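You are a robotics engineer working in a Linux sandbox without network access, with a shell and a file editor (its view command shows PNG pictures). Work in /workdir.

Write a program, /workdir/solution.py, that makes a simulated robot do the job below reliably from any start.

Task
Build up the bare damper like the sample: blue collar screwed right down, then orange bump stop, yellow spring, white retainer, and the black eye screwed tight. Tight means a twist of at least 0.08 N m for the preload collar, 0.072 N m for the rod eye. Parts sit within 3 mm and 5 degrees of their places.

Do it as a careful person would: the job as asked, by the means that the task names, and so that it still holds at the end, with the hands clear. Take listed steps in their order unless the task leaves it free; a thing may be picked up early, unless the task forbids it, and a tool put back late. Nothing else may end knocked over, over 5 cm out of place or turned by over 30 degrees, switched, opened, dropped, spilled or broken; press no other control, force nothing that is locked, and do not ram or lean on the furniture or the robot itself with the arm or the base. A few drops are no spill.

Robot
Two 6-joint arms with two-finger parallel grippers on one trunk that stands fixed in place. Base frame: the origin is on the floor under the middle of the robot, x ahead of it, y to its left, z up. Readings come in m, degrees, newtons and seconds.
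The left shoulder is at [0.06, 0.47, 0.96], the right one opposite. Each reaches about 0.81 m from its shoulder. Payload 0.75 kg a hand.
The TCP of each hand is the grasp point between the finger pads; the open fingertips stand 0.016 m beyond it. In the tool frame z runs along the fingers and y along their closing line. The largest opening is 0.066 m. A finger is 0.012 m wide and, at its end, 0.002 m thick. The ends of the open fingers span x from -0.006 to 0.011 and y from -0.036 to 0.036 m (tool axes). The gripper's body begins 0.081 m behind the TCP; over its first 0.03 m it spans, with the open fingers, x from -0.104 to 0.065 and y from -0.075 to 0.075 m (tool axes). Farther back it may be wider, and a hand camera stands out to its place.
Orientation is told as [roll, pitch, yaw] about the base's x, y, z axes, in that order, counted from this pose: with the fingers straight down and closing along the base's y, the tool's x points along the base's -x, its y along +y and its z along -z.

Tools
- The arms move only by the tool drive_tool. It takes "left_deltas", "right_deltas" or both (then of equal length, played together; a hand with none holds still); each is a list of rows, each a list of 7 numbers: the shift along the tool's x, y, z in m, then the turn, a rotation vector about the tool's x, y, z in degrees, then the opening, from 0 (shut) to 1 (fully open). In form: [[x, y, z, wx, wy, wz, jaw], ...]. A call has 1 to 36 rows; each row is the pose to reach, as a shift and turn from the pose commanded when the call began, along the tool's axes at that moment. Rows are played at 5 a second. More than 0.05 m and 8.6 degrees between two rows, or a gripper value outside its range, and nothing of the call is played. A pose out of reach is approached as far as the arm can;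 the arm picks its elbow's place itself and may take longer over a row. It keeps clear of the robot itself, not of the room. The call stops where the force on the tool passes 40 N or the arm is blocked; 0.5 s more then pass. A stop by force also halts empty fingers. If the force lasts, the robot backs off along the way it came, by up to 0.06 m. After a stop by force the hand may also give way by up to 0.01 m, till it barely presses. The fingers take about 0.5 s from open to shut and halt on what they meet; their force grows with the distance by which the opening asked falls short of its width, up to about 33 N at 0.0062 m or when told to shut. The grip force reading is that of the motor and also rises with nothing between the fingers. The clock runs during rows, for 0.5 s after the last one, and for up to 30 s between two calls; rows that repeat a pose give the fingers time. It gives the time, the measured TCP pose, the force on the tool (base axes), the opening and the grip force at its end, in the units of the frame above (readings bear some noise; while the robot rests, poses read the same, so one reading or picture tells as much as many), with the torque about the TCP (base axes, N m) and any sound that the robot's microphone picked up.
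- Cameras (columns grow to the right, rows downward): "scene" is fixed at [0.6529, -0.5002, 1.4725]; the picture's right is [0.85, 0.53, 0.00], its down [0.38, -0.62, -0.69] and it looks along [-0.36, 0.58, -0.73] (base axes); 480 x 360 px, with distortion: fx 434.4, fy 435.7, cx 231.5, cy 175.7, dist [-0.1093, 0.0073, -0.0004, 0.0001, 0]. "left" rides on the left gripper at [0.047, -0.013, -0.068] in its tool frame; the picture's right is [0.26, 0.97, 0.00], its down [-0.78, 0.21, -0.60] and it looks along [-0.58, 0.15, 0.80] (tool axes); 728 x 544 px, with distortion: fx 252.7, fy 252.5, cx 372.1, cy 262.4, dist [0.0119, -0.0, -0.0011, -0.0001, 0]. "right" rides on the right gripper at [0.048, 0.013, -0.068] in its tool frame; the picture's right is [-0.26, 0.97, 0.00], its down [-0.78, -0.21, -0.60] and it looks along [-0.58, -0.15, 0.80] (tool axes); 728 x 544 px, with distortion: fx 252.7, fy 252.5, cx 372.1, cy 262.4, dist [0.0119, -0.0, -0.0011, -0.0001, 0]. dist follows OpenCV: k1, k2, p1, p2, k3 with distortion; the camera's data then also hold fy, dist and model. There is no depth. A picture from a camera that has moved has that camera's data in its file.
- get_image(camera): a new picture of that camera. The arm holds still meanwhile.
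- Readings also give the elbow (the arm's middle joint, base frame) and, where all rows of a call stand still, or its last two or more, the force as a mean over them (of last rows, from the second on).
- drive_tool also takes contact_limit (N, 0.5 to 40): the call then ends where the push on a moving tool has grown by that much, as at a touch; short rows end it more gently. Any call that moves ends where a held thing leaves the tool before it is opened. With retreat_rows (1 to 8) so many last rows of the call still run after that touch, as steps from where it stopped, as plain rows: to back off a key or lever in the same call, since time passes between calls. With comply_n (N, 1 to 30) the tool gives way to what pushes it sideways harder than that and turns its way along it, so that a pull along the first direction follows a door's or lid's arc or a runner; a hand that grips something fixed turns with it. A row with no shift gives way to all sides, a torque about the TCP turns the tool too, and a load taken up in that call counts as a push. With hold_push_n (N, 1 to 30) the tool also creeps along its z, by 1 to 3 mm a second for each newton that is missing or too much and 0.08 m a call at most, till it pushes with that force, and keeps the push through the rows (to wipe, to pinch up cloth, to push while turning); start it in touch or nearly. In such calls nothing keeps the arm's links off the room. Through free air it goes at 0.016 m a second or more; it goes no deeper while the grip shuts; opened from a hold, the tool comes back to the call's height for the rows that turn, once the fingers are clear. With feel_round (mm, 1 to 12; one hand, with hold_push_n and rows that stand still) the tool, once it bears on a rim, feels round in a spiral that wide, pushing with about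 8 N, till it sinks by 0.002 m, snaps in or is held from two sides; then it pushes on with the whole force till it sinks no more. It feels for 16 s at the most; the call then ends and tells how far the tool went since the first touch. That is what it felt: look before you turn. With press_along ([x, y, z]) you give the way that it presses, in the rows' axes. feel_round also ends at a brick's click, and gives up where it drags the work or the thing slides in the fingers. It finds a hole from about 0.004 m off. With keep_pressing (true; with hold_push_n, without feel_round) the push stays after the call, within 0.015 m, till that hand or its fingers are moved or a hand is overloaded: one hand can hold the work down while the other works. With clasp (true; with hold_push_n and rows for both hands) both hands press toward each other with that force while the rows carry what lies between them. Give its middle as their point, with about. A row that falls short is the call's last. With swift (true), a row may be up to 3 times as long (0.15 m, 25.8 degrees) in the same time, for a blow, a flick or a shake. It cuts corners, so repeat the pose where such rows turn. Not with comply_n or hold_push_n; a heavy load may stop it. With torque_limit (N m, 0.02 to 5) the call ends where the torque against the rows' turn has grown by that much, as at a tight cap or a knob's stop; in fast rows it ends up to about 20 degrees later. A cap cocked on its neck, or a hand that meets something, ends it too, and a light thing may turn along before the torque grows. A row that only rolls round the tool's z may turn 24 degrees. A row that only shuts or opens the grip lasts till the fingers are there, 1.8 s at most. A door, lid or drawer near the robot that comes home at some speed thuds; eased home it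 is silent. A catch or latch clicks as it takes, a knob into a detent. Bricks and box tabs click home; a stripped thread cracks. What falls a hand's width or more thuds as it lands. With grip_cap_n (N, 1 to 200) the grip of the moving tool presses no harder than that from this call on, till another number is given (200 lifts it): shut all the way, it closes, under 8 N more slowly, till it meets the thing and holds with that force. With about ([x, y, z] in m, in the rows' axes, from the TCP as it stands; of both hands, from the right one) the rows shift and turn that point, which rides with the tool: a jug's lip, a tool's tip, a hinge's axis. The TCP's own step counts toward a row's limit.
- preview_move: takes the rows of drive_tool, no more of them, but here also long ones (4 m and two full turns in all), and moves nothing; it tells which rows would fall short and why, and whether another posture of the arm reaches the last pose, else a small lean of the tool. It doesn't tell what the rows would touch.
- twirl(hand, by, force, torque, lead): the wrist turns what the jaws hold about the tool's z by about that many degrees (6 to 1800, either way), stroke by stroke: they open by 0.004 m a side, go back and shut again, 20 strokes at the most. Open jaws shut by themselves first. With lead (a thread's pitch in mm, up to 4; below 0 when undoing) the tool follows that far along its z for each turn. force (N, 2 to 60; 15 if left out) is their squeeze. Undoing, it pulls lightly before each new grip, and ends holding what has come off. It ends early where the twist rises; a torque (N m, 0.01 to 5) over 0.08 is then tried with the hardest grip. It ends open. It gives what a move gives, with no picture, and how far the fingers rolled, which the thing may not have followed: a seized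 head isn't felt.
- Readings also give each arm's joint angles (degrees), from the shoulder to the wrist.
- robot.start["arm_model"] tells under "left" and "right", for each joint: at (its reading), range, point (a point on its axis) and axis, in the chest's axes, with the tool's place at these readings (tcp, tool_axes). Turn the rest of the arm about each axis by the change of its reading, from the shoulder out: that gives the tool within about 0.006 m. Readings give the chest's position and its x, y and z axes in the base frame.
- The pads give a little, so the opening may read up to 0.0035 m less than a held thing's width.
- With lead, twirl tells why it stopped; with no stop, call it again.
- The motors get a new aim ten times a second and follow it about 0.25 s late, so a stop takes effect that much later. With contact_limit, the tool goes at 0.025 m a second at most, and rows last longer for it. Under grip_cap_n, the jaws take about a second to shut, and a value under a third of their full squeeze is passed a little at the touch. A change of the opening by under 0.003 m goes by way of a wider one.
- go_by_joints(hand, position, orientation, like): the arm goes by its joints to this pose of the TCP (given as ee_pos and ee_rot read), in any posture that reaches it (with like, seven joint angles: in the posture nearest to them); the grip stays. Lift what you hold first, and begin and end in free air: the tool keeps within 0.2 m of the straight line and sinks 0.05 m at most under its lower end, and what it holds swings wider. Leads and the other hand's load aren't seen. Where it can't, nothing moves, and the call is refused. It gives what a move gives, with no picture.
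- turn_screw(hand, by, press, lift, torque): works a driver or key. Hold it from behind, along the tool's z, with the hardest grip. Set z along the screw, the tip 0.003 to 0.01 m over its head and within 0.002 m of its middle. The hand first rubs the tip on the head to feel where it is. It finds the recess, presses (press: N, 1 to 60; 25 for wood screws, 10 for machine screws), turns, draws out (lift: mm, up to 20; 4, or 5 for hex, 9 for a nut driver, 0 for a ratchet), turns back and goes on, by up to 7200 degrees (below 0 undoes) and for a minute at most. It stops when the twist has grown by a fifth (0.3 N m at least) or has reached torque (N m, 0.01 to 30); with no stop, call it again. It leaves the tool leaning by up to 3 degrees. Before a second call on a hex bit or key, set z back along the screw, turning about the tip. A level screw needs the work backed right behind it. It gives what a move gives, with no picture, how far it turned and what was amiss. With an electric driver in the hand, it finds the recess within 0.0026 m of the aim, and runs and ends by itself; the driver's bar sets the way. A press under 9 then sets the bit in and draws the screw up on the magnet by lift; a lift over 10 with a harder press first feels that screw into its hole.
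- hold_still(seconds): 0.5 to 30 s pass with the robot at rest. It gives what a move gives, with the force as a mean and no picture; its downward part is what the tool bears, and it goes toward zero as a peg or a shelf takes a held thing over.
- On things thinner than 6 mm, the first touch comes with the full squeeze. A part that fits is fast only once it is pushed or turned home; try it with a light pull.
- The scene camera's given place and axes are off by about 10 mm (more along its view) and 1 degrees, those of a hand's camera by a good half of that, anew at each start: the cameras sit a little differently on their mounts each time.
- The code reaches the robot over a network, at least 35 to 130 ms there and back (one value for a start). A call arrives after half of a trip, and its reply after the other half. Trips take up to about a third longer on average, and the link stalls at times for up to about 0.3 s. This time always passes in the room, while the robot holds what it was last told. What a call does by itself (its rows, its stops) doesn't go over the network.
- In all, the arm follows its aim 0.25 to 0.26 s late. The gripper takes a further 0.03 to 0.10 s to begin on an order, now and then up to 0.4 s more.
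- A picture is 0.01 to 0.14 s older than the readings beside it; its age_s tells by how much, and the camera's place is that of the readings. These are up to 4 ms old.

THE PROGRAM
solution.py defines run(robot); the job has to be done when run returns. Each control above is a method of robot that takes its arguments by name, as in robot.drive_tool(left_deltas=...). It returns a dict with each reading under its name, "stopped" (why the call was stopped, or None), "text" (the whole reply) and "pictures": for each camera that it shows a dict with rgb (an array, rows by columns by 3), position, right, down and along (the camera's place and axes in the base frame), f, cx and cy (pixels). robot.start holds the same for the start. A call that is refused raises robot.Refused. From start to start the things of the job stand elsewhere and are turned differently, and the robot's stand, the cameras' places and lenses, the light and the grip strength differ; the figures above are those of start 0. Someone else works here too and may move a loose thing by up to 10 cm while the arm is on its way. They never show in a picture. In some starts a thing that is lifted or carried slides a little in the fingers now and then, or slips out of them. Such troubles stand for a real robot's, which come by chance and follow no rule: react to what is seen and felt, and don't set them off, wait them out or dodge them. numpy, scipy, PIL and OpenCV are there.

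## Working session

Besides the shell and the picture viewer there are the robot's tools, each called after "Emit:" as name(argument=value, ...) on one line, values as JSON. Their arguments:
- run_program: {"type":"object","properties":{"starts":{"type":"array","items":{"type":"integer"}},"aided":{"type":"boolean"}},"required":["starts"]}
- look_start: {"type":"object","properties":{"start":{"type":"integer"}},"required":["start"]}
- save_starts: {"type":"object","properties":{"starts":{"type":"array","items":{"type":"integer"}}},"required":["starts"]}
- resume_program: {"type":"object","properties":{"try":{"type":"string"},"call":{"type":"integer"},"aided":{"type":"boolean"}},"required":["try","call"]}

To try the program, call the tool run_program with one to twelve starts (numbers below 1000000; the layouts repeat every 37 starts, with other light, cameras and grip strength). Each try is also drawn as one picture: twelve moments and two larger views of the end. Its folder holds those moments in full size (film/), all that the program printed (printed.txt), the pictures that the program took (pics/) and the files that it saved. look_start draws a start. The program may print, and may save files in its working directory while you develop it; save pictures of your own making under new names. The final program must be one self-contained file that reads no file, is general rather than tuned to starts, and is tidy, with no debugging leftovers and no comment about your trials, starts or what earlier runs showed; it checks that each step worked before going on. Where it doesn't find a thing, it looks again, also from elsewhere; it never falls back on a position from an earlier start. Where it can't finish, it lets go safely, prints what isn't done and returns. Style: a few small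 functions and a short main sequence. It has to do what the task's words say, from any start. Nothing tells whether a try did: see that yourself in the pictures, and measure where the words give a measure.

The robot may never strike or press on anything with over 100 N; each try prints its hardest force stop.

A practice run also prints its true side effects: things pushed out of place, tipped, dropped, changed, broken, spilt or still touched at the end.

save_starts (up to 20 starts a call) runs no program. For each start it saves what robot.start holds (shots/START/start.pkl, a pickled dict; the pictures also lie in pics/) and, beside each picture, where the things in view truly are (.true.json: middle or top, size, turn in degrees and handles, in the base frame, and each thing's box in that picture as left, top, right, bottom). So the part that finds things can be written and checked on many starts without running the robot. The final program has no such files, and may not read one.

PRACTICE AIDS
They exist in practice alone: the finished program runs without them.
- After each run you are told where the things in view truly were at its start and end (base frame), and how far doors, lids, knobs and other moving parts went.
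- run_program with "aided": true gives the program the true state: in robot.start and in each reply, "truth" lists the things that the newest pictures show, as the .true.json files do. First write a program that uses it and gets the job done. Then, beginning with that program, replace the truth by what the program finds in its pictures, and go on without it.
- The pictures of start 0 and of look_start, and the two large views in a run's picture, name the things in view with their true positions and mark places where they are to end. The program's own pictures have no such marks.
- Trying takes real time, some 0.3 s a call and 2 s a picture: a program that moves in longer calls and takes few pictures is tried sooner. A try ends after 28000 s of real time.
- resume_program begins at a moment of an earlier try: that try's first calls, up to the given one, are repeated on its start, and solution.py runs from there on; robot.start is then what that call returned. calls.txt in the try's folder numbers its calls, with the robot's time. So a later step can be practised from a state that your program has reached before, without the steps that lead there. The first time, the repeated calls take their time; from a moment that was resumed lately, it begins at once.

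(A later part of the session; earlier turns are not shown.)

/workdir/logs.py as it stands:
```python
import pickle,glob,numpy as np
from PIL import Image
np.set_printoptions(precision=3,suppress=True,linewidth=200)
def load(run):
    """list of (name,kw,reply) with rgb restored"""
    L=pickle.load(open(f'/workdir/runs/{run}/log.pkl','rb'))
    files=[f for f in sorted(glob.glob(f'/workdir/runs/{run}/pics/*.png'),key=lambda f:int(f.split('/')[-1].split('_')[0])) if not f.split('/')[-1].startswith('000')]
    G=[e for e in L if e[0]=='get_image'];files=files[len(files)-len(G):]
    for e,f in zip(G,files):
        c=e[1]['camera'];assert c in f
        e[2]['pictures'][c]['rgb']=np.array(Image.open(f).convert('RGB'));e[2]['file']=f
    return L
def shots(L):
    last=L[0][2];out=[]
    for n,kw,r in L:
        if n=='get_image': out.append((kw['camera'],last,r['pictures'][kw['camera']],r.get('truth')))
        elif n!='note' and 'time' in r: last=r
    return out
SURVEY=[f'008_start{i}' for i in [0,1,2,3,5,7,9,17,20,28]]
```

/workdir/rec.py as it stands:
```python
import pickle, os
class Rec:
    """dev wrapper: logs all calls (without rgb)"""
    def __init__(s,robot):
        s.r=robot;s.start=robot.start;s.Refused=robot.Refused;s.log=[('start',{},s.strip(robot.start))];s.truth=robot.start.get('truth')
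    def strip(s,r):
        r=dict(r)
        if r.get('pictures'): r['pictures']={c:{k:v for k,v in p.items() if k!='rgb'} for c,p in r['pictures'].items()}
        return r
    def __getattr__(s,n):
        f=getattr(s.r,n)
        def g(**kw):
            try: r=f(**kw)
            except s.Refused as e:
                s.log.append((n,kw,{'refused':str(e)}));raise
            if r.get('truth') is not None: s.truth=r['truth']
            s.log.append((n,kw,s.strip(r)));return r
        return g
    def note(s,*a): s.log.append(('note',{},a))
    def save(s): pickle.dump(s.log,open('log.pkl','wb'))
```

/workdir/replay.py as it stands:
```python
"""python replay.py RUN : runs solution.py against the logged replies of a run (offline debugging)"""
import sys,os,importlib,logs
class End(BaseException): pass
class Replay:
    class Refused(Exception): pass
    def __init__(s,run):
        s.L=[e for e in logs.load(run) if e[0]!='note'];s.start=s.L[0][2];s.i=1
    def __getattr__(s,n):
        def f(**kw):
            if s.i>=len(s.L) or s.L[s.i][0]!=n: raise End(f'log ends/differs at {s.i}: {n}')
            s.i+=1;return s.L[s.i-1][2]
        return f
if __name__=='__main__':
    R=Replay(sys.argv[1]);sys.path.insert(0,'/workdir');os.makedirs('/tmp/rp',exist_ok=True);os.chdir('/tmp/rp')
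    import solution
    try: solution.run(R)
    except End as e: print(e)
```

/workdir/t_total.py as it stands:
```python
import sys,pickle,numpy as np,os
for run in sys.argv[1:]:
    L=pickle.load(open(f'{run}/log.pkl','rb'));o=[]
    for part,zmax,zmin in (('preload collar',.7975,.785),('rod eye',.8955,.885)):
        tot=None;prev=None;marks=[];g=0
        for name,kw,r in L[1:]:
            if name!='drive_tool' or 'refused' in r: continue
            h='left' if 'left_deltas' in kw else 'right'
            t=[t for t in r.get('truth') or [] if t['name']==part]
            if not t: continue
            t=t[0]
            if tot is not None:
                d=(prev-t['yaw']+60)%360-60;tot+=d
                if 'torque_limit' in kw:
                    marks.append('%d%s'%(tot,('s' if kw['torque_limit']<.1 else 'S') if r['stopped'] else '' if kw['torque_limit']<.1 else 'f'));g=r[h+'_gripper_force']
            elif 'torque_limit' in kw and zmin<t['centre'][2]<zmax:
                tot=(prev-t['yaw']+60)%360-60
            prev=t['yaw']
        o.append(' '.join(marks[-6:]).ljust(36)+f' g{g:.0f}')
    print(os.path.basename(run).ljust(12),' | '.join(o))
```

```bash
cd /workdir; cat t_log.py; python t_log.py runs/033_start39 52 70; cat harness.py; cat lib.py
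```

```text
import sys,logs,numpy as np
L=logs.pickle.load(open(f'runs/{sys.argv[1]}/log.pkl','rb'))
a=int(sys.argv[2]) if len(sys.argv)>2 else 0
b=int(sys.argv[3]) if len(sys.argv)>3 else 10**9
n=0
for name,kw,r in L[1:]:
    if name=='note': continue
    n+=1
    if n<a or n>b or name=='get_image': continue
    if 'refused' in r: print(n,name,r);continue
    h='left' if 'left_deltas' in kw or kw.get('hand')=='left' else 'right'
    rows=kw.get(h+'_deltas',[[0]*7])
    print(n,h[0],len(rows),np.round(np.array(rows[-1])*[1000,1000,1000,1,1,1,66],1),'|',r['time'],np.round(r[h+'_ee_pos'],4),r[h+'_joint angles'],'F',r[h+'_ft_force'],'M',r[h+'_moment'],r[h+'_grip_width'],r[h+'_gripper_force'],r['stopped'] or '',{k:v for k,v in kw.items() if 'deltas' not in k} or '')
"""dev harness: checkpoints for resume_program"""
import pickle,glob,os,sys,traceback,time
import lib
from lib import *
from rec import Rec
def getpart(n): return [p for p in PARTS if p.name==n][0]
Part.__reduce__=lambda s:(getpart,(s.name,))
class P(pickle.Pickler):
    def persistent_id(s,o): return 'robot' if isinstance(o,Rec) else None
def calls(robot): return robot.base+len([e for e in robot.log if e[0] not in('note','start') and 'refused' not in e[2]])
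def dbg(*a,**k):
    with open('dbg.txt','a') as f: print(*a,file=f,**k)
if "runs" in os.getcwd() or os.path.basename(sys.argv[0]) in ("replay.py",) or not os.path.basename(sys.argv[0]).startswith(("t_","-")): lib.print=dbg
def save(robot,name,state):
    n=calls(robot)
    with open(f'ck_{name}.pkl','wb') as f: P(f).dump((n,state))
    dbg(f'== checkpoint {name} call {n}')
def load(robot,run,name):
    class U(pickle.Unpickler):
        def persistent_load(s,i): return robot
    n,state=U(open(f'/workdir/runs/{run}/ck_{name}.pkl','rb')).load()
    if robot is not None: robot.base=n
    for a in (state if isinstance(state,Bench) else state[0]).arms:
        if not hasattr(a,'band'): a.band=np.array([a.bias-SLACK,a.bias+SLACK]);a.lead=np.zeros(6)
    return state
def wrap(f):
    def run(robot):
        robot=Rec(robot);robot.base=0
        def TRUTH(part,place=None):
            t=tr(robot,TN[part.name])
            if not t: return 'T?'
            if place is None: return f"T{np.round(np.array(t['centre'])*1000).astype(int)} y{t['yaw']:.0f} t{t['tilt']}"
            if sys._getframe(1).f_code.co_name=='pick': lib.GAUGE[part.name]=carry(place,(0.037 if part is SPRING else part.height/2)*UP)-t['centre']
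            return f"E{((carry(place,(0.037 if part is SPRING else part.height/2)*UP)-t['centre'])*1000).round(1)} t{t['tilt']}/{np.degrees(np.arccos(min(1,place[2,2]))):.0f}"
        lib.TRUTH=TRUTH
        lib.CHECK=lambda n,state:save(robot,n,state)
        def EVENT(part,trouble):
            last=[e for e in robot.log if e[0]=='drive_tool' and 'time' in e[2]][-1]
            h='left' if 'left_deltas' in last[1] else 'right'
            m=f"!! call {calls(robot)} {part.name}: {trouble} hand z{last[2][h+'_ee_pos'][2]} {TRUTH(part)}";print(m);dbg(m)
        lib.EVENT=EVENT
        try: f(robot)
        except Exception as e: dbg(traceback.format_exc());print(repr(e))
        robot.save()
        print(' | '.join(p.name.split()[-1]+' '+TRUTH(p) for p in PARTS))
    return run
def tr(robot,name):
    for t in robot.truth or []:
        if t['name']==name: return t
TN={'blue collar':'preload collar','orange bump stop':'bump stop','yellow spring':'coil spring','white retainer':'spring retainer','black rod eye':'rod eye'}
def tell(robot,part,label=''):
    t=tr(robot,TN[part.name])
    print('  TRUTH',label,part.name,t and {k:t[k] for k in('centre','yaw','tilt','foot_top_z')})
_drive=Arm.drive
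def drive(s,aims,*a,**k):
    q0,a0=s.q.copy(),s.aim.copy()
    r=_drive(s,aims,*a,**k)
    if isinstance(s.robot,Rec): s.robot.note('drive',s.name,a0,np.array(aims),q0,s.q.copy(),s.band.copy())
    return r
Arm.drive=drive
lib.EXTRA=0
_look=Hold.look
def look(s):
    robot=s.arm.robot;before=s.seat.copy();view=_look(s)
    if isinstance(robot,Rec):
        if not hasattr(s,'first'): s.first=before
        with open('looks.pkl','ab') as f: pickle.dump(dict(n=calls(robot),part=s.part.name,before=before,after=s.seat.copy(),first=s.first,tool=s.arm.tool,truth=tr(robot,TN[s.part.name]),gauge=lib.GAUGE.get(s.part.name),lean=s.lean),f)
    return view
Hold.look=look
lib.GAUGE={}
import glob
for _f in sorted(glob.glob('/workdir/src/*.py')): exec(compile(open(_f).read(),_f,'exec'))
np.set_printoptions(precision=3,suppress=True,linewidth=200)Traceback (most recent call last):
  File "/workdir/t_log.py", line 2, in <module>
    L=logs.pickle.load(open(f'runs/{sys.argv[1]}/log.pkl','rb'))
                       ~~~~^^^^^^^^^^^^^^^^^^^^^^^^^^^^^^^^^^^^
FileNotFoundError: [Errno 2] No such file or directory: 'runs/runs/033_start39/log.pkl'
```

```bash
cd /workdir; grep -E "head|!!" runs/033_*/dbg.txt | cut -c1-200; python t_total.py runs/033_*
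```

```text
runs/033_start57/dbg.txt:  head 0 0.0114 0.013 38 T[ 435 -140  889] y-89 t0 T[ 435 -140  889] y-106 t0
runs/033_start66/dbg.txt:  head 0 0.0135 0.015 20 T[477  -4 889] y142 t0 T[477  -4 889] y141 t0
runs/033_start68/dbg.txt:!! call 41 blue collar: it is not where it was hand z0.7938 T[431 -34 754] y22 t0
runs/033_start68/dbg.txt:!! call 217 yellow spring: it slid in the fingers hand z0.8285 T[506 128 787] y83 t0
runs/033_start68/dbg.txt:  head 0 0.0138 0.0071 77 T[ 535 -140  889] y-115 t0 T[ 535 -140  889] y-101 t0
runs/033_start68/dbg.txt:  head 0 0.0068 0.0069 49 T[ 535 -140  889] y-101 t0 T[ 535 -140  889] y-128 t0
runs/033_start68/dbg.txt:  head 0 0.0068 0.0095 20 T[ 535 -140  889] y-129 t0 T[ 535 -140  889] y-142 t0
runs/033_start69/dbg.txt:  head 0 0.0066 0.0072 -31 T[435  60 889] y-2 t0 T[435  60 889] y-28 t0
runs/033_start69/dbg.txt:  head 1 0.0066 0.007 -57 T[435  60 889] y-28 t0 T[435  60 889] y-50 t0
runs/033_start69/dbg.txt:  head 0 0.0077 0.0108 -86 T[435  60 889] y-50 t0 T[435  60 889] y-64 t0
runs/033_start71/dbg.txt:  head 0 0.014 0.0065 84 T[ 435 -140  889] y-112 t0 T[ 435 -140  889] y-99 t0
runs/033_start71/dbg.txt:  head 0 0.0069 0.0068 55 T[ 435 -140  889] y-98 t0 T[ 435 -140  889] y-123 t0
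runs/033_start71/dbg.txt:  head 0 0.0063 0.0071 27 T[ 435 -140  889] y-123 t0 T[ 435 -140  889] y-148 t0
runs/033_start71/dbg.txt:  head 0 0.0072 0.0095 -2 T[ 435 -140  889] y-149 t0 T[ 435 -140  889] y-167 t0
runs/033_start72/dbg.txt:!! call 41 blue collar: it is not where it was hand z0.7915 T[417 -39 754] y-107 t0
runs/033_start72/dbg.txt:  head 0 0.0133 0.0067 80 T[485 -90 889] y-111 t0 T[485 -90 889] y-99 t0
runs/033_start72/dbg.txt:  head 0 0.0066 0.0068 51 T[485 -90 889] y-100 t0 T[485 -90 889] y-126 t0
runs/033_start72/dbg.txt:  head 0 0.0066 0.0066 23 T[485 -90 889] y-127 t0 T[485 -90 889] y-152 t0
runs/033_start72/dbg.txt:  head 0 0.0071 0.0081 -5 T[485 -90 889] y-153 t0 T[485 -90 889] y-174 t0
runs/033_start72/dbg.txt:  head 0 0.0077 0.0121 -32 T[485 -90 889] y-175 t0 T[485 -90 889] y-177 t0
runs/033_start73/dbg.txt:  head 0 0.0139 0.0149 51 T[ 435 -140  889] y175 t0 T[ 435 -140  889] y170 t0
runs/033_start73/dbg.txt:  head 0 0.0149 0.012 20 T[ 435 -140  889] y170 t0 T[ 435 -140  889] y171 t0
runs/033_start73/dbg.txt:  head 0 0.0117 0.0067 -9 T[ 435 -140  889] y172 t0 T[ 435 -140  889] y174 t0
runs/033_start73/dbg.txt:  head 0 0.0072 0.0075 -33 T[ 435 -140  889] y174 t0 T[ 435 -140  889] y152 t0
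runs/033_start73/dbg.txt:  head 0 0.0139 0.0147 28 T[ 435 -140  889] y152 t0 T[ 435 -140  889] y151 t0
runs/033_start73/dbg.txt:  head 0 0.0147 0.0108 -3 T[ 435 -140  889] y151 t0 T[ 435 -140  889] y152 t0
runs/033_start73/dbg.txt:  head 0 0.011 0.0071 -32 T[ 435 -140  889] y153 t0 T[ 435 -140  889] y152 t0
runs/033_start73/dbg.txt:  head 0 0.0142 0.0145 28 T[ 435 -140  889] y152 t0 T[ 435 -140  889] y151 t0
runs/033_start73/dbg.txt:  head 0 0.0147 0.0106 -3 T[ 435 -140  889] y151 t0 T[ 435 -140  889] y153 t0
runs/033_start73/dbg.txt:  head 0 0.0105 0.0074 -32 T[ 435 -140  889] y155 t0 T[ 435 -140  889] y152 t0
runs/033_start73/dbg.txt:  head 0 0.0138 0.0145 28 T[ 435 -140  889] y152 t0 T[ 435 -140  889] y151 t0
runs/033_start73/dbg.txt:  head 0 0.0151 0.0112 -2 T[ 435 -140  889] y151 t0 T[ 435 -140  889] y152 t0
runs/033_start73/dbg.txt:  head 0 0.0111 0.0073 -32 T[ 435 -140  889] y153 t0 T[ 435 -140  889] y152 t0
runs/033_start73/dbg.txt:  head 0 0.0137 0.0147 28 T[ 435 -140  889] y152 t0 T[ 435 -140  889] y151 t0
runs/033_start73/dbg.txt:!! call 403 black rod eye: it does not get tight hand z0.9131 T[ 435 -140  889] y151 t0
runs/033_start73/dbg.txt:  head 0 0.014 0.0144 73 T[ 435 -140  889] y149 t0 T[ 435 -140  889] y149 t0
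runs/033_start73/dbg.txt:  head 0 0.0147 0.0147 43 T[ 435 -140  889] y149 t0 T[ 435 -140  889] y148 t0
runs/033_start73/dbg.txt:  head 0 0.0145 0.0139 13 T[ 435 -140  889] y148 t0 T[ 435 -140  889] y147 t0
runs/033_start73/dbg.txt:  head 0 0.0141 0.0079 -18 T[ 435 -140  889] y147 t0 T[ 435 -140  889] y149 t0
runs/033_start73/dbg.txt:  head 0 0.0071 0.0068 -33 T[ 435 -140  889] y154 t0 T[ 435 -140  889] y149 t0
runs/033_start73/dbg.txt:  head 0 0.0138 0.0145 27 T[ 435 -140  889] y149 t0 T[ 435 -140  889] y148 t0
runs/033_start73/dbg.txt:  head 0 0.0146 0.011 -4 T[ 435 -140  889] y148 t0 T[ 435 -140  889] y150 t0
runs/033_start73/dbg.txt:  head 0 0.0108 0.007 -34 T[ 435 -140  889] y152 t0 T[ 435 -140  889] y149 t0
runs/033_start73/dbg.txt:  head 0 0.0136 0.0148 27 T[ 435 -140  889] y149 t0 T[ 435 -140  889] y148 t0
033_start39                                       g0 |                                      g0
033_start57  1437s 1437s 1437f 1437f 1437f 1437f  g22 | 1450s 1454s 1466f 1480f 1482f 1500f  g22
033_start66  1440s 1440s 1441f 1441f 1441f 1440f  g23 | 1465s 1460s 1485f 1489f 1491f 1493f  g23
033_start68  1440S 1440S 1440S 1439f 1440f 1440f  g26 | 1495S 1499S 1503S 1488f 1515f 1529f  g26
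033_start69  1440f 1440f 1440S 1440f 1440S 1440f  g33 | 1472f 1494f 1495S 1522f 1544S 1558f  g33
033_start71  1441f 1441S 1441f 1441f 1441f 1441f  g26 | 1500f 1502S 1489f 1513f 1538f 1557f  g26
033_start72  1457S 1456f 1457f 1457f 1457f 1457f  g33 | 1503S 1490f 1517f 1543f 1565f 1568f  g33
033_start73  1439f 1440f 1440f 1438f 1440f 1440f  g24 | 1514f 1514f 1515f 1513f 1514f 1515f  g24
```

```bash
cd /workdir; python t_log.py 033_start39 52 70; ls runs | tr '\n' ' '; echo; cat t_total.py; cat t_tau2.py; ls -lt *.py | head -12
```

```text
52 r 9 [ -65.9   -2.5 -147.3    0.     0.1   -0.2    0. ] | 108.4 [0.405 0.049 0.944] [60.6, 45.1, 0.0, 45.5, -14.0, 69.9, 34.6] F [-1.5, -1.8, -7.0] M [0.15, -0.11, -0.02] 0.033 29.7  
53 r 5 [-30.1 -69.3  48.2  -8.7   0.4 -20.3   0. ] | 109.9 [0.479 0.011 0.943] [48.7, 44.0, 0.0, 48.3, 0.6, 62.0, -2.2] F [-13.2, -14.6, -4.8] M [0.11, -0.17, 0.0] 0.033 30.0  
54 r 4 [12.9  1.8 22.5  0.1  0.4  0.2  0. ] | 111.3 [0.479 0.011 0.921] [48.7, 44.5, 0.0, 51.4, 0.7, 58.4, -2.3] F [3.1, 3.6, 3.6] M [-0.16, 0.18, -0.02] 0.033 29.6  
56 r 22 [22.6 -0.6 47.   0.1 -0.4  0.   0. ] | 116.7 [0.479 0.011 0.87 ] [48.9, 46.7, 0.0, 57.4, 0.2, 49.7, -2.2] F [2.4, 2.8, 4.1] M [-0.2, 0.19, -0.01] 0.033 29.7  
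58 r 3 [-2.2 -1.4  5.4  0.1 -0.2  0.1  0. ] | 118.0 [0.48  0.012 0.864] [48.9, 47.3, 0.0, 57.4, 0.2, 49.1, -2.0] F [-4.4, -5.6, 2.3] M [-0.25, 0.1, 0.04] 0.033 30.0  
59 r 3 [ 1.6 -0.9  2.7  0.   0.2  0.1  0. ] | 119.2 [0.481 0.011 0.859] [48.7, 47.8, 0.0, 57.4, 0.3, 48.9, -2.0] F [-7.6, -9.5, 1.6] M [-0.21, 0.11, 0.06] 0.033 30.0  
60 r 3 [-25.3  -0.7 -38.4   0.1  -4.1  -0.    0. ] | 120.3 [0.483 0.013 0.873] [48.7, 46.9, 0.0, 56.5, 0.3, 49.6, -2.0] F [-1.4, -2.6, -6.5] M [0.2, -0.12, -0.01] 0.033 30.0  
61 drive_tool {'refused': 'row 1 steps farther than a row can; nothing moved'}
62 r 2 [ 0.  0.  0. -0.  0.  0. 49.] | 121.5 [0.483 0.013 0.874] [48.7, 46.9, 0.0, 56.5, 0.4, 49.6, -2.1] F [1.5, 2.2, -5.4] M [0.01, -0.09, -0.03] 0.0488 0.1  
63 r 8 [-34.5  -1.  -67.5  -0.1   0.1  -0.1  49. ] | 123.7 [0.483 0.013 0.948] [48.7, 44.1, 0.0, 47.4, 0.3, 61.6, -2.2] F [-1.0, -0.8, -6.2] M [0.23, -0.08, 0.0] 0.0488 0.1  
64 r 16 [ 353.9  -66.5 -292.    11.2   25.3   46.9   49. ] | 127.5 [ 0.25  -0.376  1.055] [25.5, -30.2, 0.0, 119.1, 0.9, 87.8, 22.5] F [6.3, 4.3, 4.1] M [0.02, -0.24, 0.0] 0.0488 0.0  
004_start0 005_start0 006_start0 006_start37 007_start0 008_start0 008_start1 008_start17 008_start2 008_start20 008_start28 008_start3 008_start5 008_start7 008_start9 009_start0 010_start0 011_start0 012_start0 013_start0 014_start0 015_start0 016_start0 017_start0 018_start0 019_start0 020_start0 021_start0 022_start0 022_start1 022_start2 022_start3 022_start5 022_start7 023_start2 024_start1 024_start2 025_start0 025_start10 025_start11 025_start12 025_start4 025_start6 025_start7 025_start8 026_start10 026_start13 026_start14 026_start2 026_start30 026_start33 026_start4 026_start6 027_start15 027_start16 027_start18 027_start19 027_start2 027_start21 027_start22 027_start23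 028_start23 029_start61 029_start62 029_start63 029_start64 030_start38 030_start40 030_start42 030_start46 030_start54 030_start57 030_start65 030_start66 031_start47 031_start57 032_start57 033_start39 033_start57 033_start66 033_start68 033_start69 033_start71 033_start72 033_start73 
import sys,pickle,numpy as np,os
for run in sys.argv[1:]:
    L=pickle.load(open(f'{run}/log.pkl','rb'));o=[]
    for part,zmax,zmin in (('preload collar',.7975,.785),('rod eye',.8955,.885)):
        tot=None;prev=None;marks=[];g=0
        for name,kw,r in L[1:]:
            if name!='drive_tool' or 'refused' in r: continue
            h='left' if 'left_deltas' in kw else 'right'
            t=[t for t in r.get('truth') or [] if t['name']==part]
            if not t: continue
            t=t[0]
            if tot is not None:
                d=(prev-t['yaw']+60)%360-60;tot+=d
                if 'torque_limit' in kw:
                    marks.append('%d%s'%(tot,('s' if kw['torque_limit']<.1 else 'S') if r['stopped'] else '' if kw['torque_limit']<.1 else 'f'));g=r[h+'_gripper_force']
            elif 'torque_limit' in kw and zmin<t['centre'][2]<zmax:
                tot=(prev-t['yaw']+60)%360-60
            prev=t['yaw']
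        o.append(' '.join(marks[-6:]).ljust(36)+f' g{g:.0f}')
    print(os.path.basename(run).ljust(12),' | '.join(o))
import sys,logs,numpy as np
from lib import *
from off import Fake
from PIL import Image,ImageDraw
def series(run):
    L=logs.pickle.load(open(f'runs/{run}/log.pkl','rb'));R=Fake(L[0][2]);arms={h:Arm(R,h) for h in('left','right')};out={'left':[],'right':[]};n=0
    for name,kw,r in L[1:]:
        if name!='note': n+=1;last=r;lkw=kw;continue
        _,h,a0,aims,q0,q,band=r;T,J=arms[h].jacobian(q)
        tau=J.T@np.r_[last[h+'_ft_force'],last[h+'_moment']]
        aim=q if last['stopped'] else aims[-1]
        out[h].append(np.r_[n,bool(last['stopped']),len(aims),aim-q,tau,q-q0,q])
    return {h:np.array(v) for h,v in out.items()}
if __name__=='__main__':
    S=series(sys.argv[1])[sys.argv[2]]
    d=np.diff(S,axis=0);ok=(S[1:,2]<=4)&(S[1:,1]==0)
    for j in range(6):
        x,y=d[ok,9+j],np.degrees(d[ok,3+j]);k=np.polyfit(x,y,1);print(j,'deg/Nm',k[0].round(3),'res',np.std(y-np.polyval(k,x)).round(3),'of',y.std().round(3),'r',np.corrcoef(x,y)[0,1].round(2))
-rw-r--r-- 1 agent agent    91 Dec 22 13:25 solution.py
-rw-r--r-- 1 agent agent  1081 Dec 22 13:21 t_phase.py
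-rw-r--r-- 1 agent agent  1052 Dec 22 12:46 t_total.py
-rw-r--r-- 1 agent agent   782 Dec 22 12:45 t_eyeturn.py
-rw-r--r-- 1 agent agent   642 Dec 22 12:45 t_tight.py
-rw-r--r-- 1 agent agent 65388 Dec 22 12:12 good_029.py
-rw-r--r-- 1 agent agent  1242 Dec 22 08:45 t_plan3.py
-rw-r--r-- 1 agent agent  1160 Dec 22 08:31 t_pickfit.py
-rw-r--r-- 1 agent agent   983 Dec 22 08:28 t_picks.py
-rw-r--r-- 1 agent agent   713 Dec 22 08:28 t_eye.py
-rw-r--r-- 1 agent agent 64534 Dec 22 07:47 final.py
-rw-r--r-- 1 agent agent  2033 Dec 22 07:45 t_rod2.py
```

```bash
cd /workdir; cat > t_band2.py <<'E'
import sys,logs,numpy as np
np.set_printoptions(precision=2,suppress=True,linewidth=220)
L=logs.pickle.load(open(f'runs/{sys.argv[1]}/log.pkl','rb'));n=0
for name,kw,r in L[1:]:
    if name!='note': n+=1;last=r;continue
    if kw!='drive' and kw[0]!='drive' and r[0]!='drive': continue
    _,h,a0,aims,q0,q,band=r
    if int(sys.argv[2])<=n<=int(sys.argv[3]):
        print(n,h[0],'aim-q',np.degrees(aims[-1]-q)[:3],'dq',np.degrees(q-q0)[:3],'daim',np.degrees(aims[-1]-a0)[:3],'band',np.degrees(band[:,:3]).T.ravel(),last.get('text','')[:0])
E
python t_band2.py 033_start39 30 64; python - <<'E'
import logs
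L=logs.pickle.load(open('/workdir/runs/033_start39/log.pkl','rb'));n=0
for name,kw,r in L[1:]:
    if name!='note':
        n+=1
        if n in(53,54,56,58,59,60): print(n,r['text'][:700]);print()
E
```

```text
53 time: 109.9
left_ee_pos: [0.2535, 0.3939, 1.0541]
left_ee_rot: [4.4, -1.4, -2.3]
left_ft_force: [2.1, -1.5, -0.5]
left_moment: [-0.01, -0.09, -0.03]
left_grip_width: 0.066
left_gripper_force: 0.0
left_joint angles: [25.8, -28.5, 0.0, 118.3, -4.5, 90.7, 23.5]
left_elbow: [-0.0231, 0.5104, 1.2507]
right_ee_pos: [0.4794, 0.0105, 0.9425]
right_ee_rot: [-0.4, -25.8, 50.9]
right_ft_force: [-13.2, -14.6, -4.8]
right_moment: [0.11, -0.17, 0.0]
right_grip_width: 0.033
right_gripper_force: 30.0
right_joint angles: [48.7, 44.0, 0.0, 48.3, 0.6, 62.0, -2.2]
right_elbow: [0.2266, -0.2804, 1.1348]
right joints allow a turn about the tool's z of: [170.0, -170.0]
chest position: [0.0002, -0.0001, 0.96]
chest

54 time: 111.3
left_ee_pos: [0.2535, 0.3939, 1.0541]
left_ee_rot: [4.4, -1.4, -2.3]
left_ft_force: [2.8, -1.2, -0.1]
left_mean force: [2.15, -1.05, -0.18]
left_moment: [0.03, -0.01, 0.01]
left_grip_width: 0.066
left_gripper_force: 0.1
left_joint angles: [25.8, -28.5, 0.0, 118.3, -4.5, 90.7, 23.5]
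left_elbow: [-0.0231, 0.5104, 1.2507]
right_ee_pos: [0.4792, 0.0107, 0.9209]
right_ee_rot: [-0.3, -25.7, 50.8]
right_ft_force: [3.1, 3.6, 3.6]
right_mean force: [3.11, 3.66, 4.17]
right_moment: [-0.16, 0.18, -0.02]
right_grip_width: 0.033
right_gripper_force: 29.6
right_joint angles: [48.7, 44.5, 0.0, 51.4, 0.7, 58.4, -2.3]
right_elbow: [0.2262, -0.2787, 1.1323]
right joints allow a turn about the tool

56 time: 116.7
left_ee_pos: [0.2534, 0.394, 1.0544]
left_ee_rot: [4.3, -1.4, -2.3]
left_ft_force: [1.9, -0.8, -0.8]
left_mean force: [1.97, -1.09, -0.18]
left_moment: [0.03, 0.0, 0.01]
left_grip_width: 0.066
left_gripper_force: 0.0
left_joint angles: [25.8, -28.6, 0.0, 118.3, -4.5, 90.8, 23.5]
left_elbow: [-0.0231, 0.5104, 1.2507]
right_ee_pos: [0.4795, 0.0114, 0.8704]
right_ee_rot: [-0.8, -26.3, 51.1]
right_ft_force: [2.4, 2.8, 4.1]
right_mean force: [1.86, 2.15, 4.26]
right_moment: [-0.2, 0.19, -0.01]
right_grip_width: 0.033
right_gripper_force: 29.7
right_joint angles: [48.9, 46.7, 0.0, 57.4, 0.2, 49.7, -2.2]
right_elbow: [0.2303, -0.2761, 1.1237]
right joints allow a turn about the tool's z

58 time: 118.0
left_ee_pos: [0.2534, 0.394, 1.0544]
left_ee_rot: [4.3, -1.4, -2.3]
left_ft_force: [1.2, -0.9, 0.3]
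left_mean force: [1.71, -1.09, -0.23]
left_moment: [0.02, -0.01, 0.01]
left_grip_width: 0.066
left_gripper_force: 0.1
left_joint angles: [25.8, -28.6, 0.0, 118.3, -4.5, 90.8, 23.5]
left_elbow: [-0.0231, 0.5104, 1.2507]
right_ee_pos: [0.4799, 0.0118, 0.8637]
right_ee_rot: [-0.7, -26.2, 50.9]
right_ft_force: [-4.4, -5.6, 2.3]
right_mean force: [-4.58, -4.73, 2.27]
right_moment: [-0.25, 0.1, 0.04]
right_grip_width: 0.033
right_gripper_force: 30.0
right_joint angles: [48.9, 47.3, 0.0, 57.4, 0.2, 49.1, -2.0]
right_elbow: [0.2317, -0.2745, 1.1204]
right joints allow a turn about the tool

59 time: 119.2
left_ee_pos: [0.2534, 0.394, 1.0545]
left_ee_rot: [4.3, -1.5, -2.3]
left_ft_force: [1.7, -1.5, 0.0]
left_mean force: [1.76, -1.23, -0.11]
left_moment: [-0.01, -0.01, -0.02]
left_grip_width: 0.066
left_gripper_force: 0.0
left_joint angles: [25.8, -28.6, 0.0, 118.3, -4.5, 90.8, 23.5]
left_elbow: [-0.0231, 0.5104, 1.2507]
right_ee_pos: [0.4807, 0.0108, 0.8588]
right_ee_rot: [-0.7, -25.9, 50.7]
right_ft_force: [-7.6, -9.5, 1.6]
right_mean force: [-8.29, -9.05, 1.66]
right_moment: [-0.21, 0.11, 0.06]
right_grip_width: 0.033
right_gripper_force: 30.0
right_joint angles: [48.7, 47.8, 0.0, 57.4, 0.3, 48.9, -2.0]
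right_elbow: [0.2338, -0.2731, 1.1175]
right joints allow a turn about the t

60 time: 120.3
left_ee_pos: [0.2534, 0.394, 1.0545]
left_ee_rot: [4.3, -1.5, -2.3]
left_ft_force: [1.7, -0.2, -0.2]
left_mean force: [1.91, -0.91, -0.16]
left_moment: [0.02, -0.04, 0.0]
left_grip_width: 0.066
left_gripper_force: 0.1
left_joint angles: [25.8, -28.6, 0.0, 118.3, -4.5, 90.8, 23.5]
left_elbow: [-0.0231, 0.5104, 1.2507]
right_ee_pos: [0.4831, 0.0132, 0.8732]
right_ee_rot: [-0.7, -27.0, 50.8]
right_ft_force: [-1.4, -2.6, -6.5]
right_mean force: [-1.97, -2.09, -5.81]
right_moment: [0.2, -0.12, -0.01]
right_grip_width: 0.033
right_gripper_force: 30.0
right_joint angles: [48.7, 46.9, 0.0, 56.5, 0.3, 49.6, -2.0]
right_elbow: [0.2293, -0.2761, 1.1206]
right joints allow a turn about the t
Traceback (most recent call last):
  File "/workdir/t_band2.py", line 6, in <module>
    if kw!='drive' and kw[0]!='drive' and r[0]!='drive': continue
                       ~~^^^
KeyError: 0
```

```bash
cd /workdir; sed -i "/kw!='drive' and/d" t_band2.py; python t_band2.py 033_start39 30 64
```

```text
31 l aim-q [ 0.01  0.31 -0.24] dq [-12.13  12.02 -19.62] daim [-12.13  11.8  -19.51] band [-0.05  0.07 -0.54  0.31 -0.34  0.25] 
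33 l aim-q [ 0.08 -0.68  0.25] dq [ 14.2  -55.63  87.7 ] daim [ 14.27 -56.61  88.19] band [-0.05  0.08 -0.68  0.31 -0.34  0.25] 
35 l aim-q [ 0.7  -0.47 -0.82] dq [-12.74 -14.12 -13.57] daim [-12.13 -13.91 -14.64] band [ 0.43  0.55 -0.48  0.32 -0.54  0.25] 
36 r aim-q [0.35 0.11 0.2 ] dq [-0.21 -0.46 -0.57] daim [-0.14 -0.01  0.53] band [ 0.25  0.37 -0.12  0.68 -0.14  0.87] 
37 r aim-q [ 0.07  0.9  -1.  ] dq [ 36.62  72.48 -69.74] daim [ 36.34  73.28 -70.94] band [ 0.08  0.2  -0.12  0.9  -0.48  0.87] 
38 r aim-q [-0.19  0.53  0.25] dq [-0.02  5.35 10.44] daim [-0.29  4.98 11.69] band [-0.11  0.2  -0.2   0.6  -0.48  0.62] 
40 r aim-q [-0.09  0.34 -0.08] dq [-0.57  4.54  0.31] daim [-0.46  4.36 -0.02] band [-0.1   0.2  -0.33  0.47 -0.48  0.62] 
42 r aim-q [0.14 0.11 0.87] dq [ 0.02  2.12 -0.13] daim [0.24 1.88 0.82] band [-0.1   0.2  -0.51  0.29 -0.48  0.72] 
44 r aim-q [0.17 0.26 0.26] dq [ 0.06  0.66 -1.29] daim [ 0.09  0.81 -1.9 ] band [-0.1   0.2  -0.53  0.27 -0.19  0.72] 
45 r aim-q [0.13 0.21 0.79] dq [0.04 0.05 0.7 ] daim [0.   0.   1.23] band [-0.1   0.2  -0.53  0.27 -0.19  0.75] 
46 r aim-q [-0.26 -0.7   0.98] dq [ 0.06 -0.04  0.12] daim [-0.33 -0.95  0.31] band [-0.21  0.2  -0.7   0.27 -0.19  0.84] 
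47 r aim-q [-0.26 -0.87  1.09] dq [-0.05  0.01 -0.01] daim [-0.05 -0.16  0.1 ] band [-0.24  0.2  -0.87  0.27 -0.19  0.94] 
48 r aim-q [-0.26 -1.    1.19] dq [-0.04 -0.01 -0.02] daim [-0.05 -0.14  0.08] band [-0.26  0.2  -1.    0.27 -0.19  1.04] 
49 r aim-q [-0.25 -0.87  0.87] dq [-0.01 -0.13  0.32] daim [0. 0. 0.] band [-0.26  0.2  -1.    0.27 -0.19  1.04] 
50 r aim-q [-0.08 -2.35 -0.14] dq [-0.17 -1.71 -0.01] daim [-0.   -3.2  -1.02] band [-0.14  0.2  -2.35  0.27 -0.19  1.04] 
52 r aim-q [ 0.07 -3.23  1.2 ] dq [ -0.21  -8.96 -14.3 ] daim [ -0.05  -9.84 -12.97] band [ 0.01  0.2  -3.23  0.27  0.37  1.1 ] 
53 r aim-q [0.11 0.03 0.18] dq [-11.84  -1.08   2.79] daim [-11.8    2.17   1.78] band [ 0.08  0.2  -3.23  0.27  0.29  1.1 ] 
54 r aim-q [ 0.3  -0.07  1.09] dq [0.   0.54 3.13] daim [0.2  0.44 4.03] band [ 0.08  0.27 -3.23 -0.07  0.29  1.1 ] 
56 r aim-q [0.06 0.17 0.93] dq [0.16 2.14 5.97] daim [-0.08  2.38  5.81] band [ 0.07  0.27 -3.23  0.17  0.29  1.03] 
58 r aim-q [-0.05  0.71 -0.55] dq [-0.    0.66  0.04] daim [-0.12  1.2  -1.43] band [-0.02  0.27 -3.23  0.71 -0.04  1.03] 
59 r aim-q [ 0.    0.56 -0.63] dq [-0.14  0.46  0.  ] daim [-0.08  0.32 -0.08] band [-0.    0.27 -3.23  0.56 -0.28  1.03] 
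60 r aim-q [ 0.02 -2.61  0.21] dq [-0.02 -0.83 -0.92] daim [ 0.   -4.01 -0.08] band [-0.    0.27 -2.61  0.56 -0.08  1.03] 
62 r aim-q [ 0.05 -2.53  0.25] dq [-0.02 -0.09 -0.04] daim [0. 0. 0.] band [-0.    0.27 -2.61  0.56 -0.08  1.03] 
63 r aim-q [ 0.   -2.64  0.06] dq [-0.01 -2.79 -9.06] daim [-0.05 -2.9  -9.26] band [-0.    0.27 -2.61  0.56 -0.08  1.03] 
64 r aim-q [ 0.48 -0.57  0.25] dq [-23.2  -74.3   71.75] daim [-22.73 -72.23  71.95] band [ 0.32  0.44 -0.57  0.56 -0.08  0.72] 
```

```bash
cd /workdir; cat t_eyeturn.py; python t_eyeturn.py runs/031_start57 2>&1 | tail -60; python t_total.py runs/030_* runs/027_* runs/026_*
```

```text
import sys,pickle,numpy as np
for run in sys.argv[1:]:
    L=pickle.load(open(f'runs/{run}/log.pkl','rb'));n=0;rows=[];last=None
    for name,kw,r in L[1:]:
        if name=='note': continue
        n+=1
        if name!='drive_tool' or 'refused' in r: continue
        h='left' if 'left_deltas' in kw else 'right'
        t=[t for t in r.get('truth') or [] if t['name']=='rod eye']
        if t and t[0]['centre'][2]>.885 and t[0]['centre'][2]<.8905:
            rows.append((n,len(kw[h+'_deltas']),kw.get('torque_limit'),'stop' if r['stopped'] else '',(r['stopped'] or '')[:18],'hand yaw',r[h+'_ee_rot'][2],'eye',t[0]['yaw'],t[0]['centre'][2],'Mz',r[h+'_moment'][2],'F',r[h+'_ft_force'],r[h+'_grip_width'],r[h+'_gripper_force']))
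    print(run)
    for r in rows[-30:]: print(*r)
Traceback (most recent call last):
  File "/workdir/t_eyeturn.py", line 3, in <module>
    L=pickle.load(open(f'runs/{run}/log.pkl','rb'));n=0;rows=[];last=None
                  ~~~~^^^^^^^^^^^^^^^^^^^^^^^^^^^^
FileNotFoundError: [Errno 2] No such file or directory: 'runs/runs/031_start57/log.pkl'
030_start38  1442 1442s 1442s 1442S 1442f 1442f   g22 | 1425 1459s 1473s 1501S 1509f 1511f   g22
030_start40  1439 1439s 1439s 1439S 1439S 1439S   g28 | 1429 1465s 1460s 1488S 1488S 1492S   g28
030_start42  1457 1457s 1457s 1457f 1457S 1457f   g28 | 1426 1449s 1458s 1467f 1468S 1472f   g28
030_start46  1440 1440s 1440s 1440f 1440f 1440S   g33 | 1377 1421s 1480s 1497f 1502f 1502S   g33
030_start54  1439 1438s 1438s 1440f 1440S 1440S   g33 | 1423 1448s 1468s 1499f 1501S 1502S   g33
030_start57  1439 1439s 1439s 1439f 1440S 1440S   g22 | 1426 1449s 1455s 1468f 1474S 1475S   g22
030_start65  1440 1439s 1439s 1440f 1440S 1441f   g32 | 1426 1436s 1458s 1491f 1503S 1515f   g32
030_start66  1462 1462s 1462s 1462f 1462f 1462f   g24 | 1367 1440s 1447s 1476f 1491f 1494f   g24
027_start15  1440 1439s 1439s 1440f 1440f 1440S   g21 | 1421 1458s 1469s 1491f 1510f 1511S   g21
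027_start16  1334 1441s 1437s 1441S 1441S 1441S   g25 |                                      g0
027_start18  1439 1439s 1439s 1440S 1440f 1440S   g27 | 1438 1460s 1492s 1514S 1528f 1528S   g27
027_start19  1439 1439s 1439s 1440f 1440S 1440S   g23 | 1430 1466s 1465s 1491f 1499S 1500S   g23
027_start2   1483 1484s 1485s 1485S 1485f 1485S   g24 | 1523 1527s 1537s 1538S 1548f 1549S   g24
027_start21  1440 1440s 1440s 1440S 1440S 1440S   g32 | 1426 1456s 1460s 1468S 1475S 1482S   g32
027_start22  1454 1452s 1450s 1454S 1454f 1454S   g32 | 1486 1491s 1490s 1494S 1513f 1516S   g32
027_start23  1382 1442s 1450s 1450S 1449S 1450S   g31 |                                      g0
026_start10  1439 1439s 1439s 1439f 1439S 1439f   g22 | 1417 1429s 1431s 1463f 1487S 1488f   g22
026_start13  1439 1438s 1438s 1438S 1438S 1438S   g31 | 1471 1478s 1484s 1488S 1490S 1490S   g31
026_start14  1440 1440s 1440s 1440f 1440S 1440S   g26 | 1411 1456s 1457s 1485f 1490S 1491S   g26
026_start2   1409 1428s 1444s 1444S 1444S 1444S   g24 |                                      g0
026_start30  1440 1439s 1439s 1440f 1440S 1440f   g33 | 1420 1438s 1454s 1481f 1481S 1511f   g33
026_start33  1423 1424s 1424s 1434f 1435S 1436S   g22 | 1424 1427s 1426s 1468f 1469S 1470S   g22
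026_start4   1439 1439s 1439s 1440f 1440S 1440S   g33 | 1437 1472s 1475s 1497f 1521S 1522S   g33
026_start6   1492 1492s 1492s 1492f 1492S 1492S   g33 | 1438 1483s 1486s 1522f 1541S 1541S   g33
```

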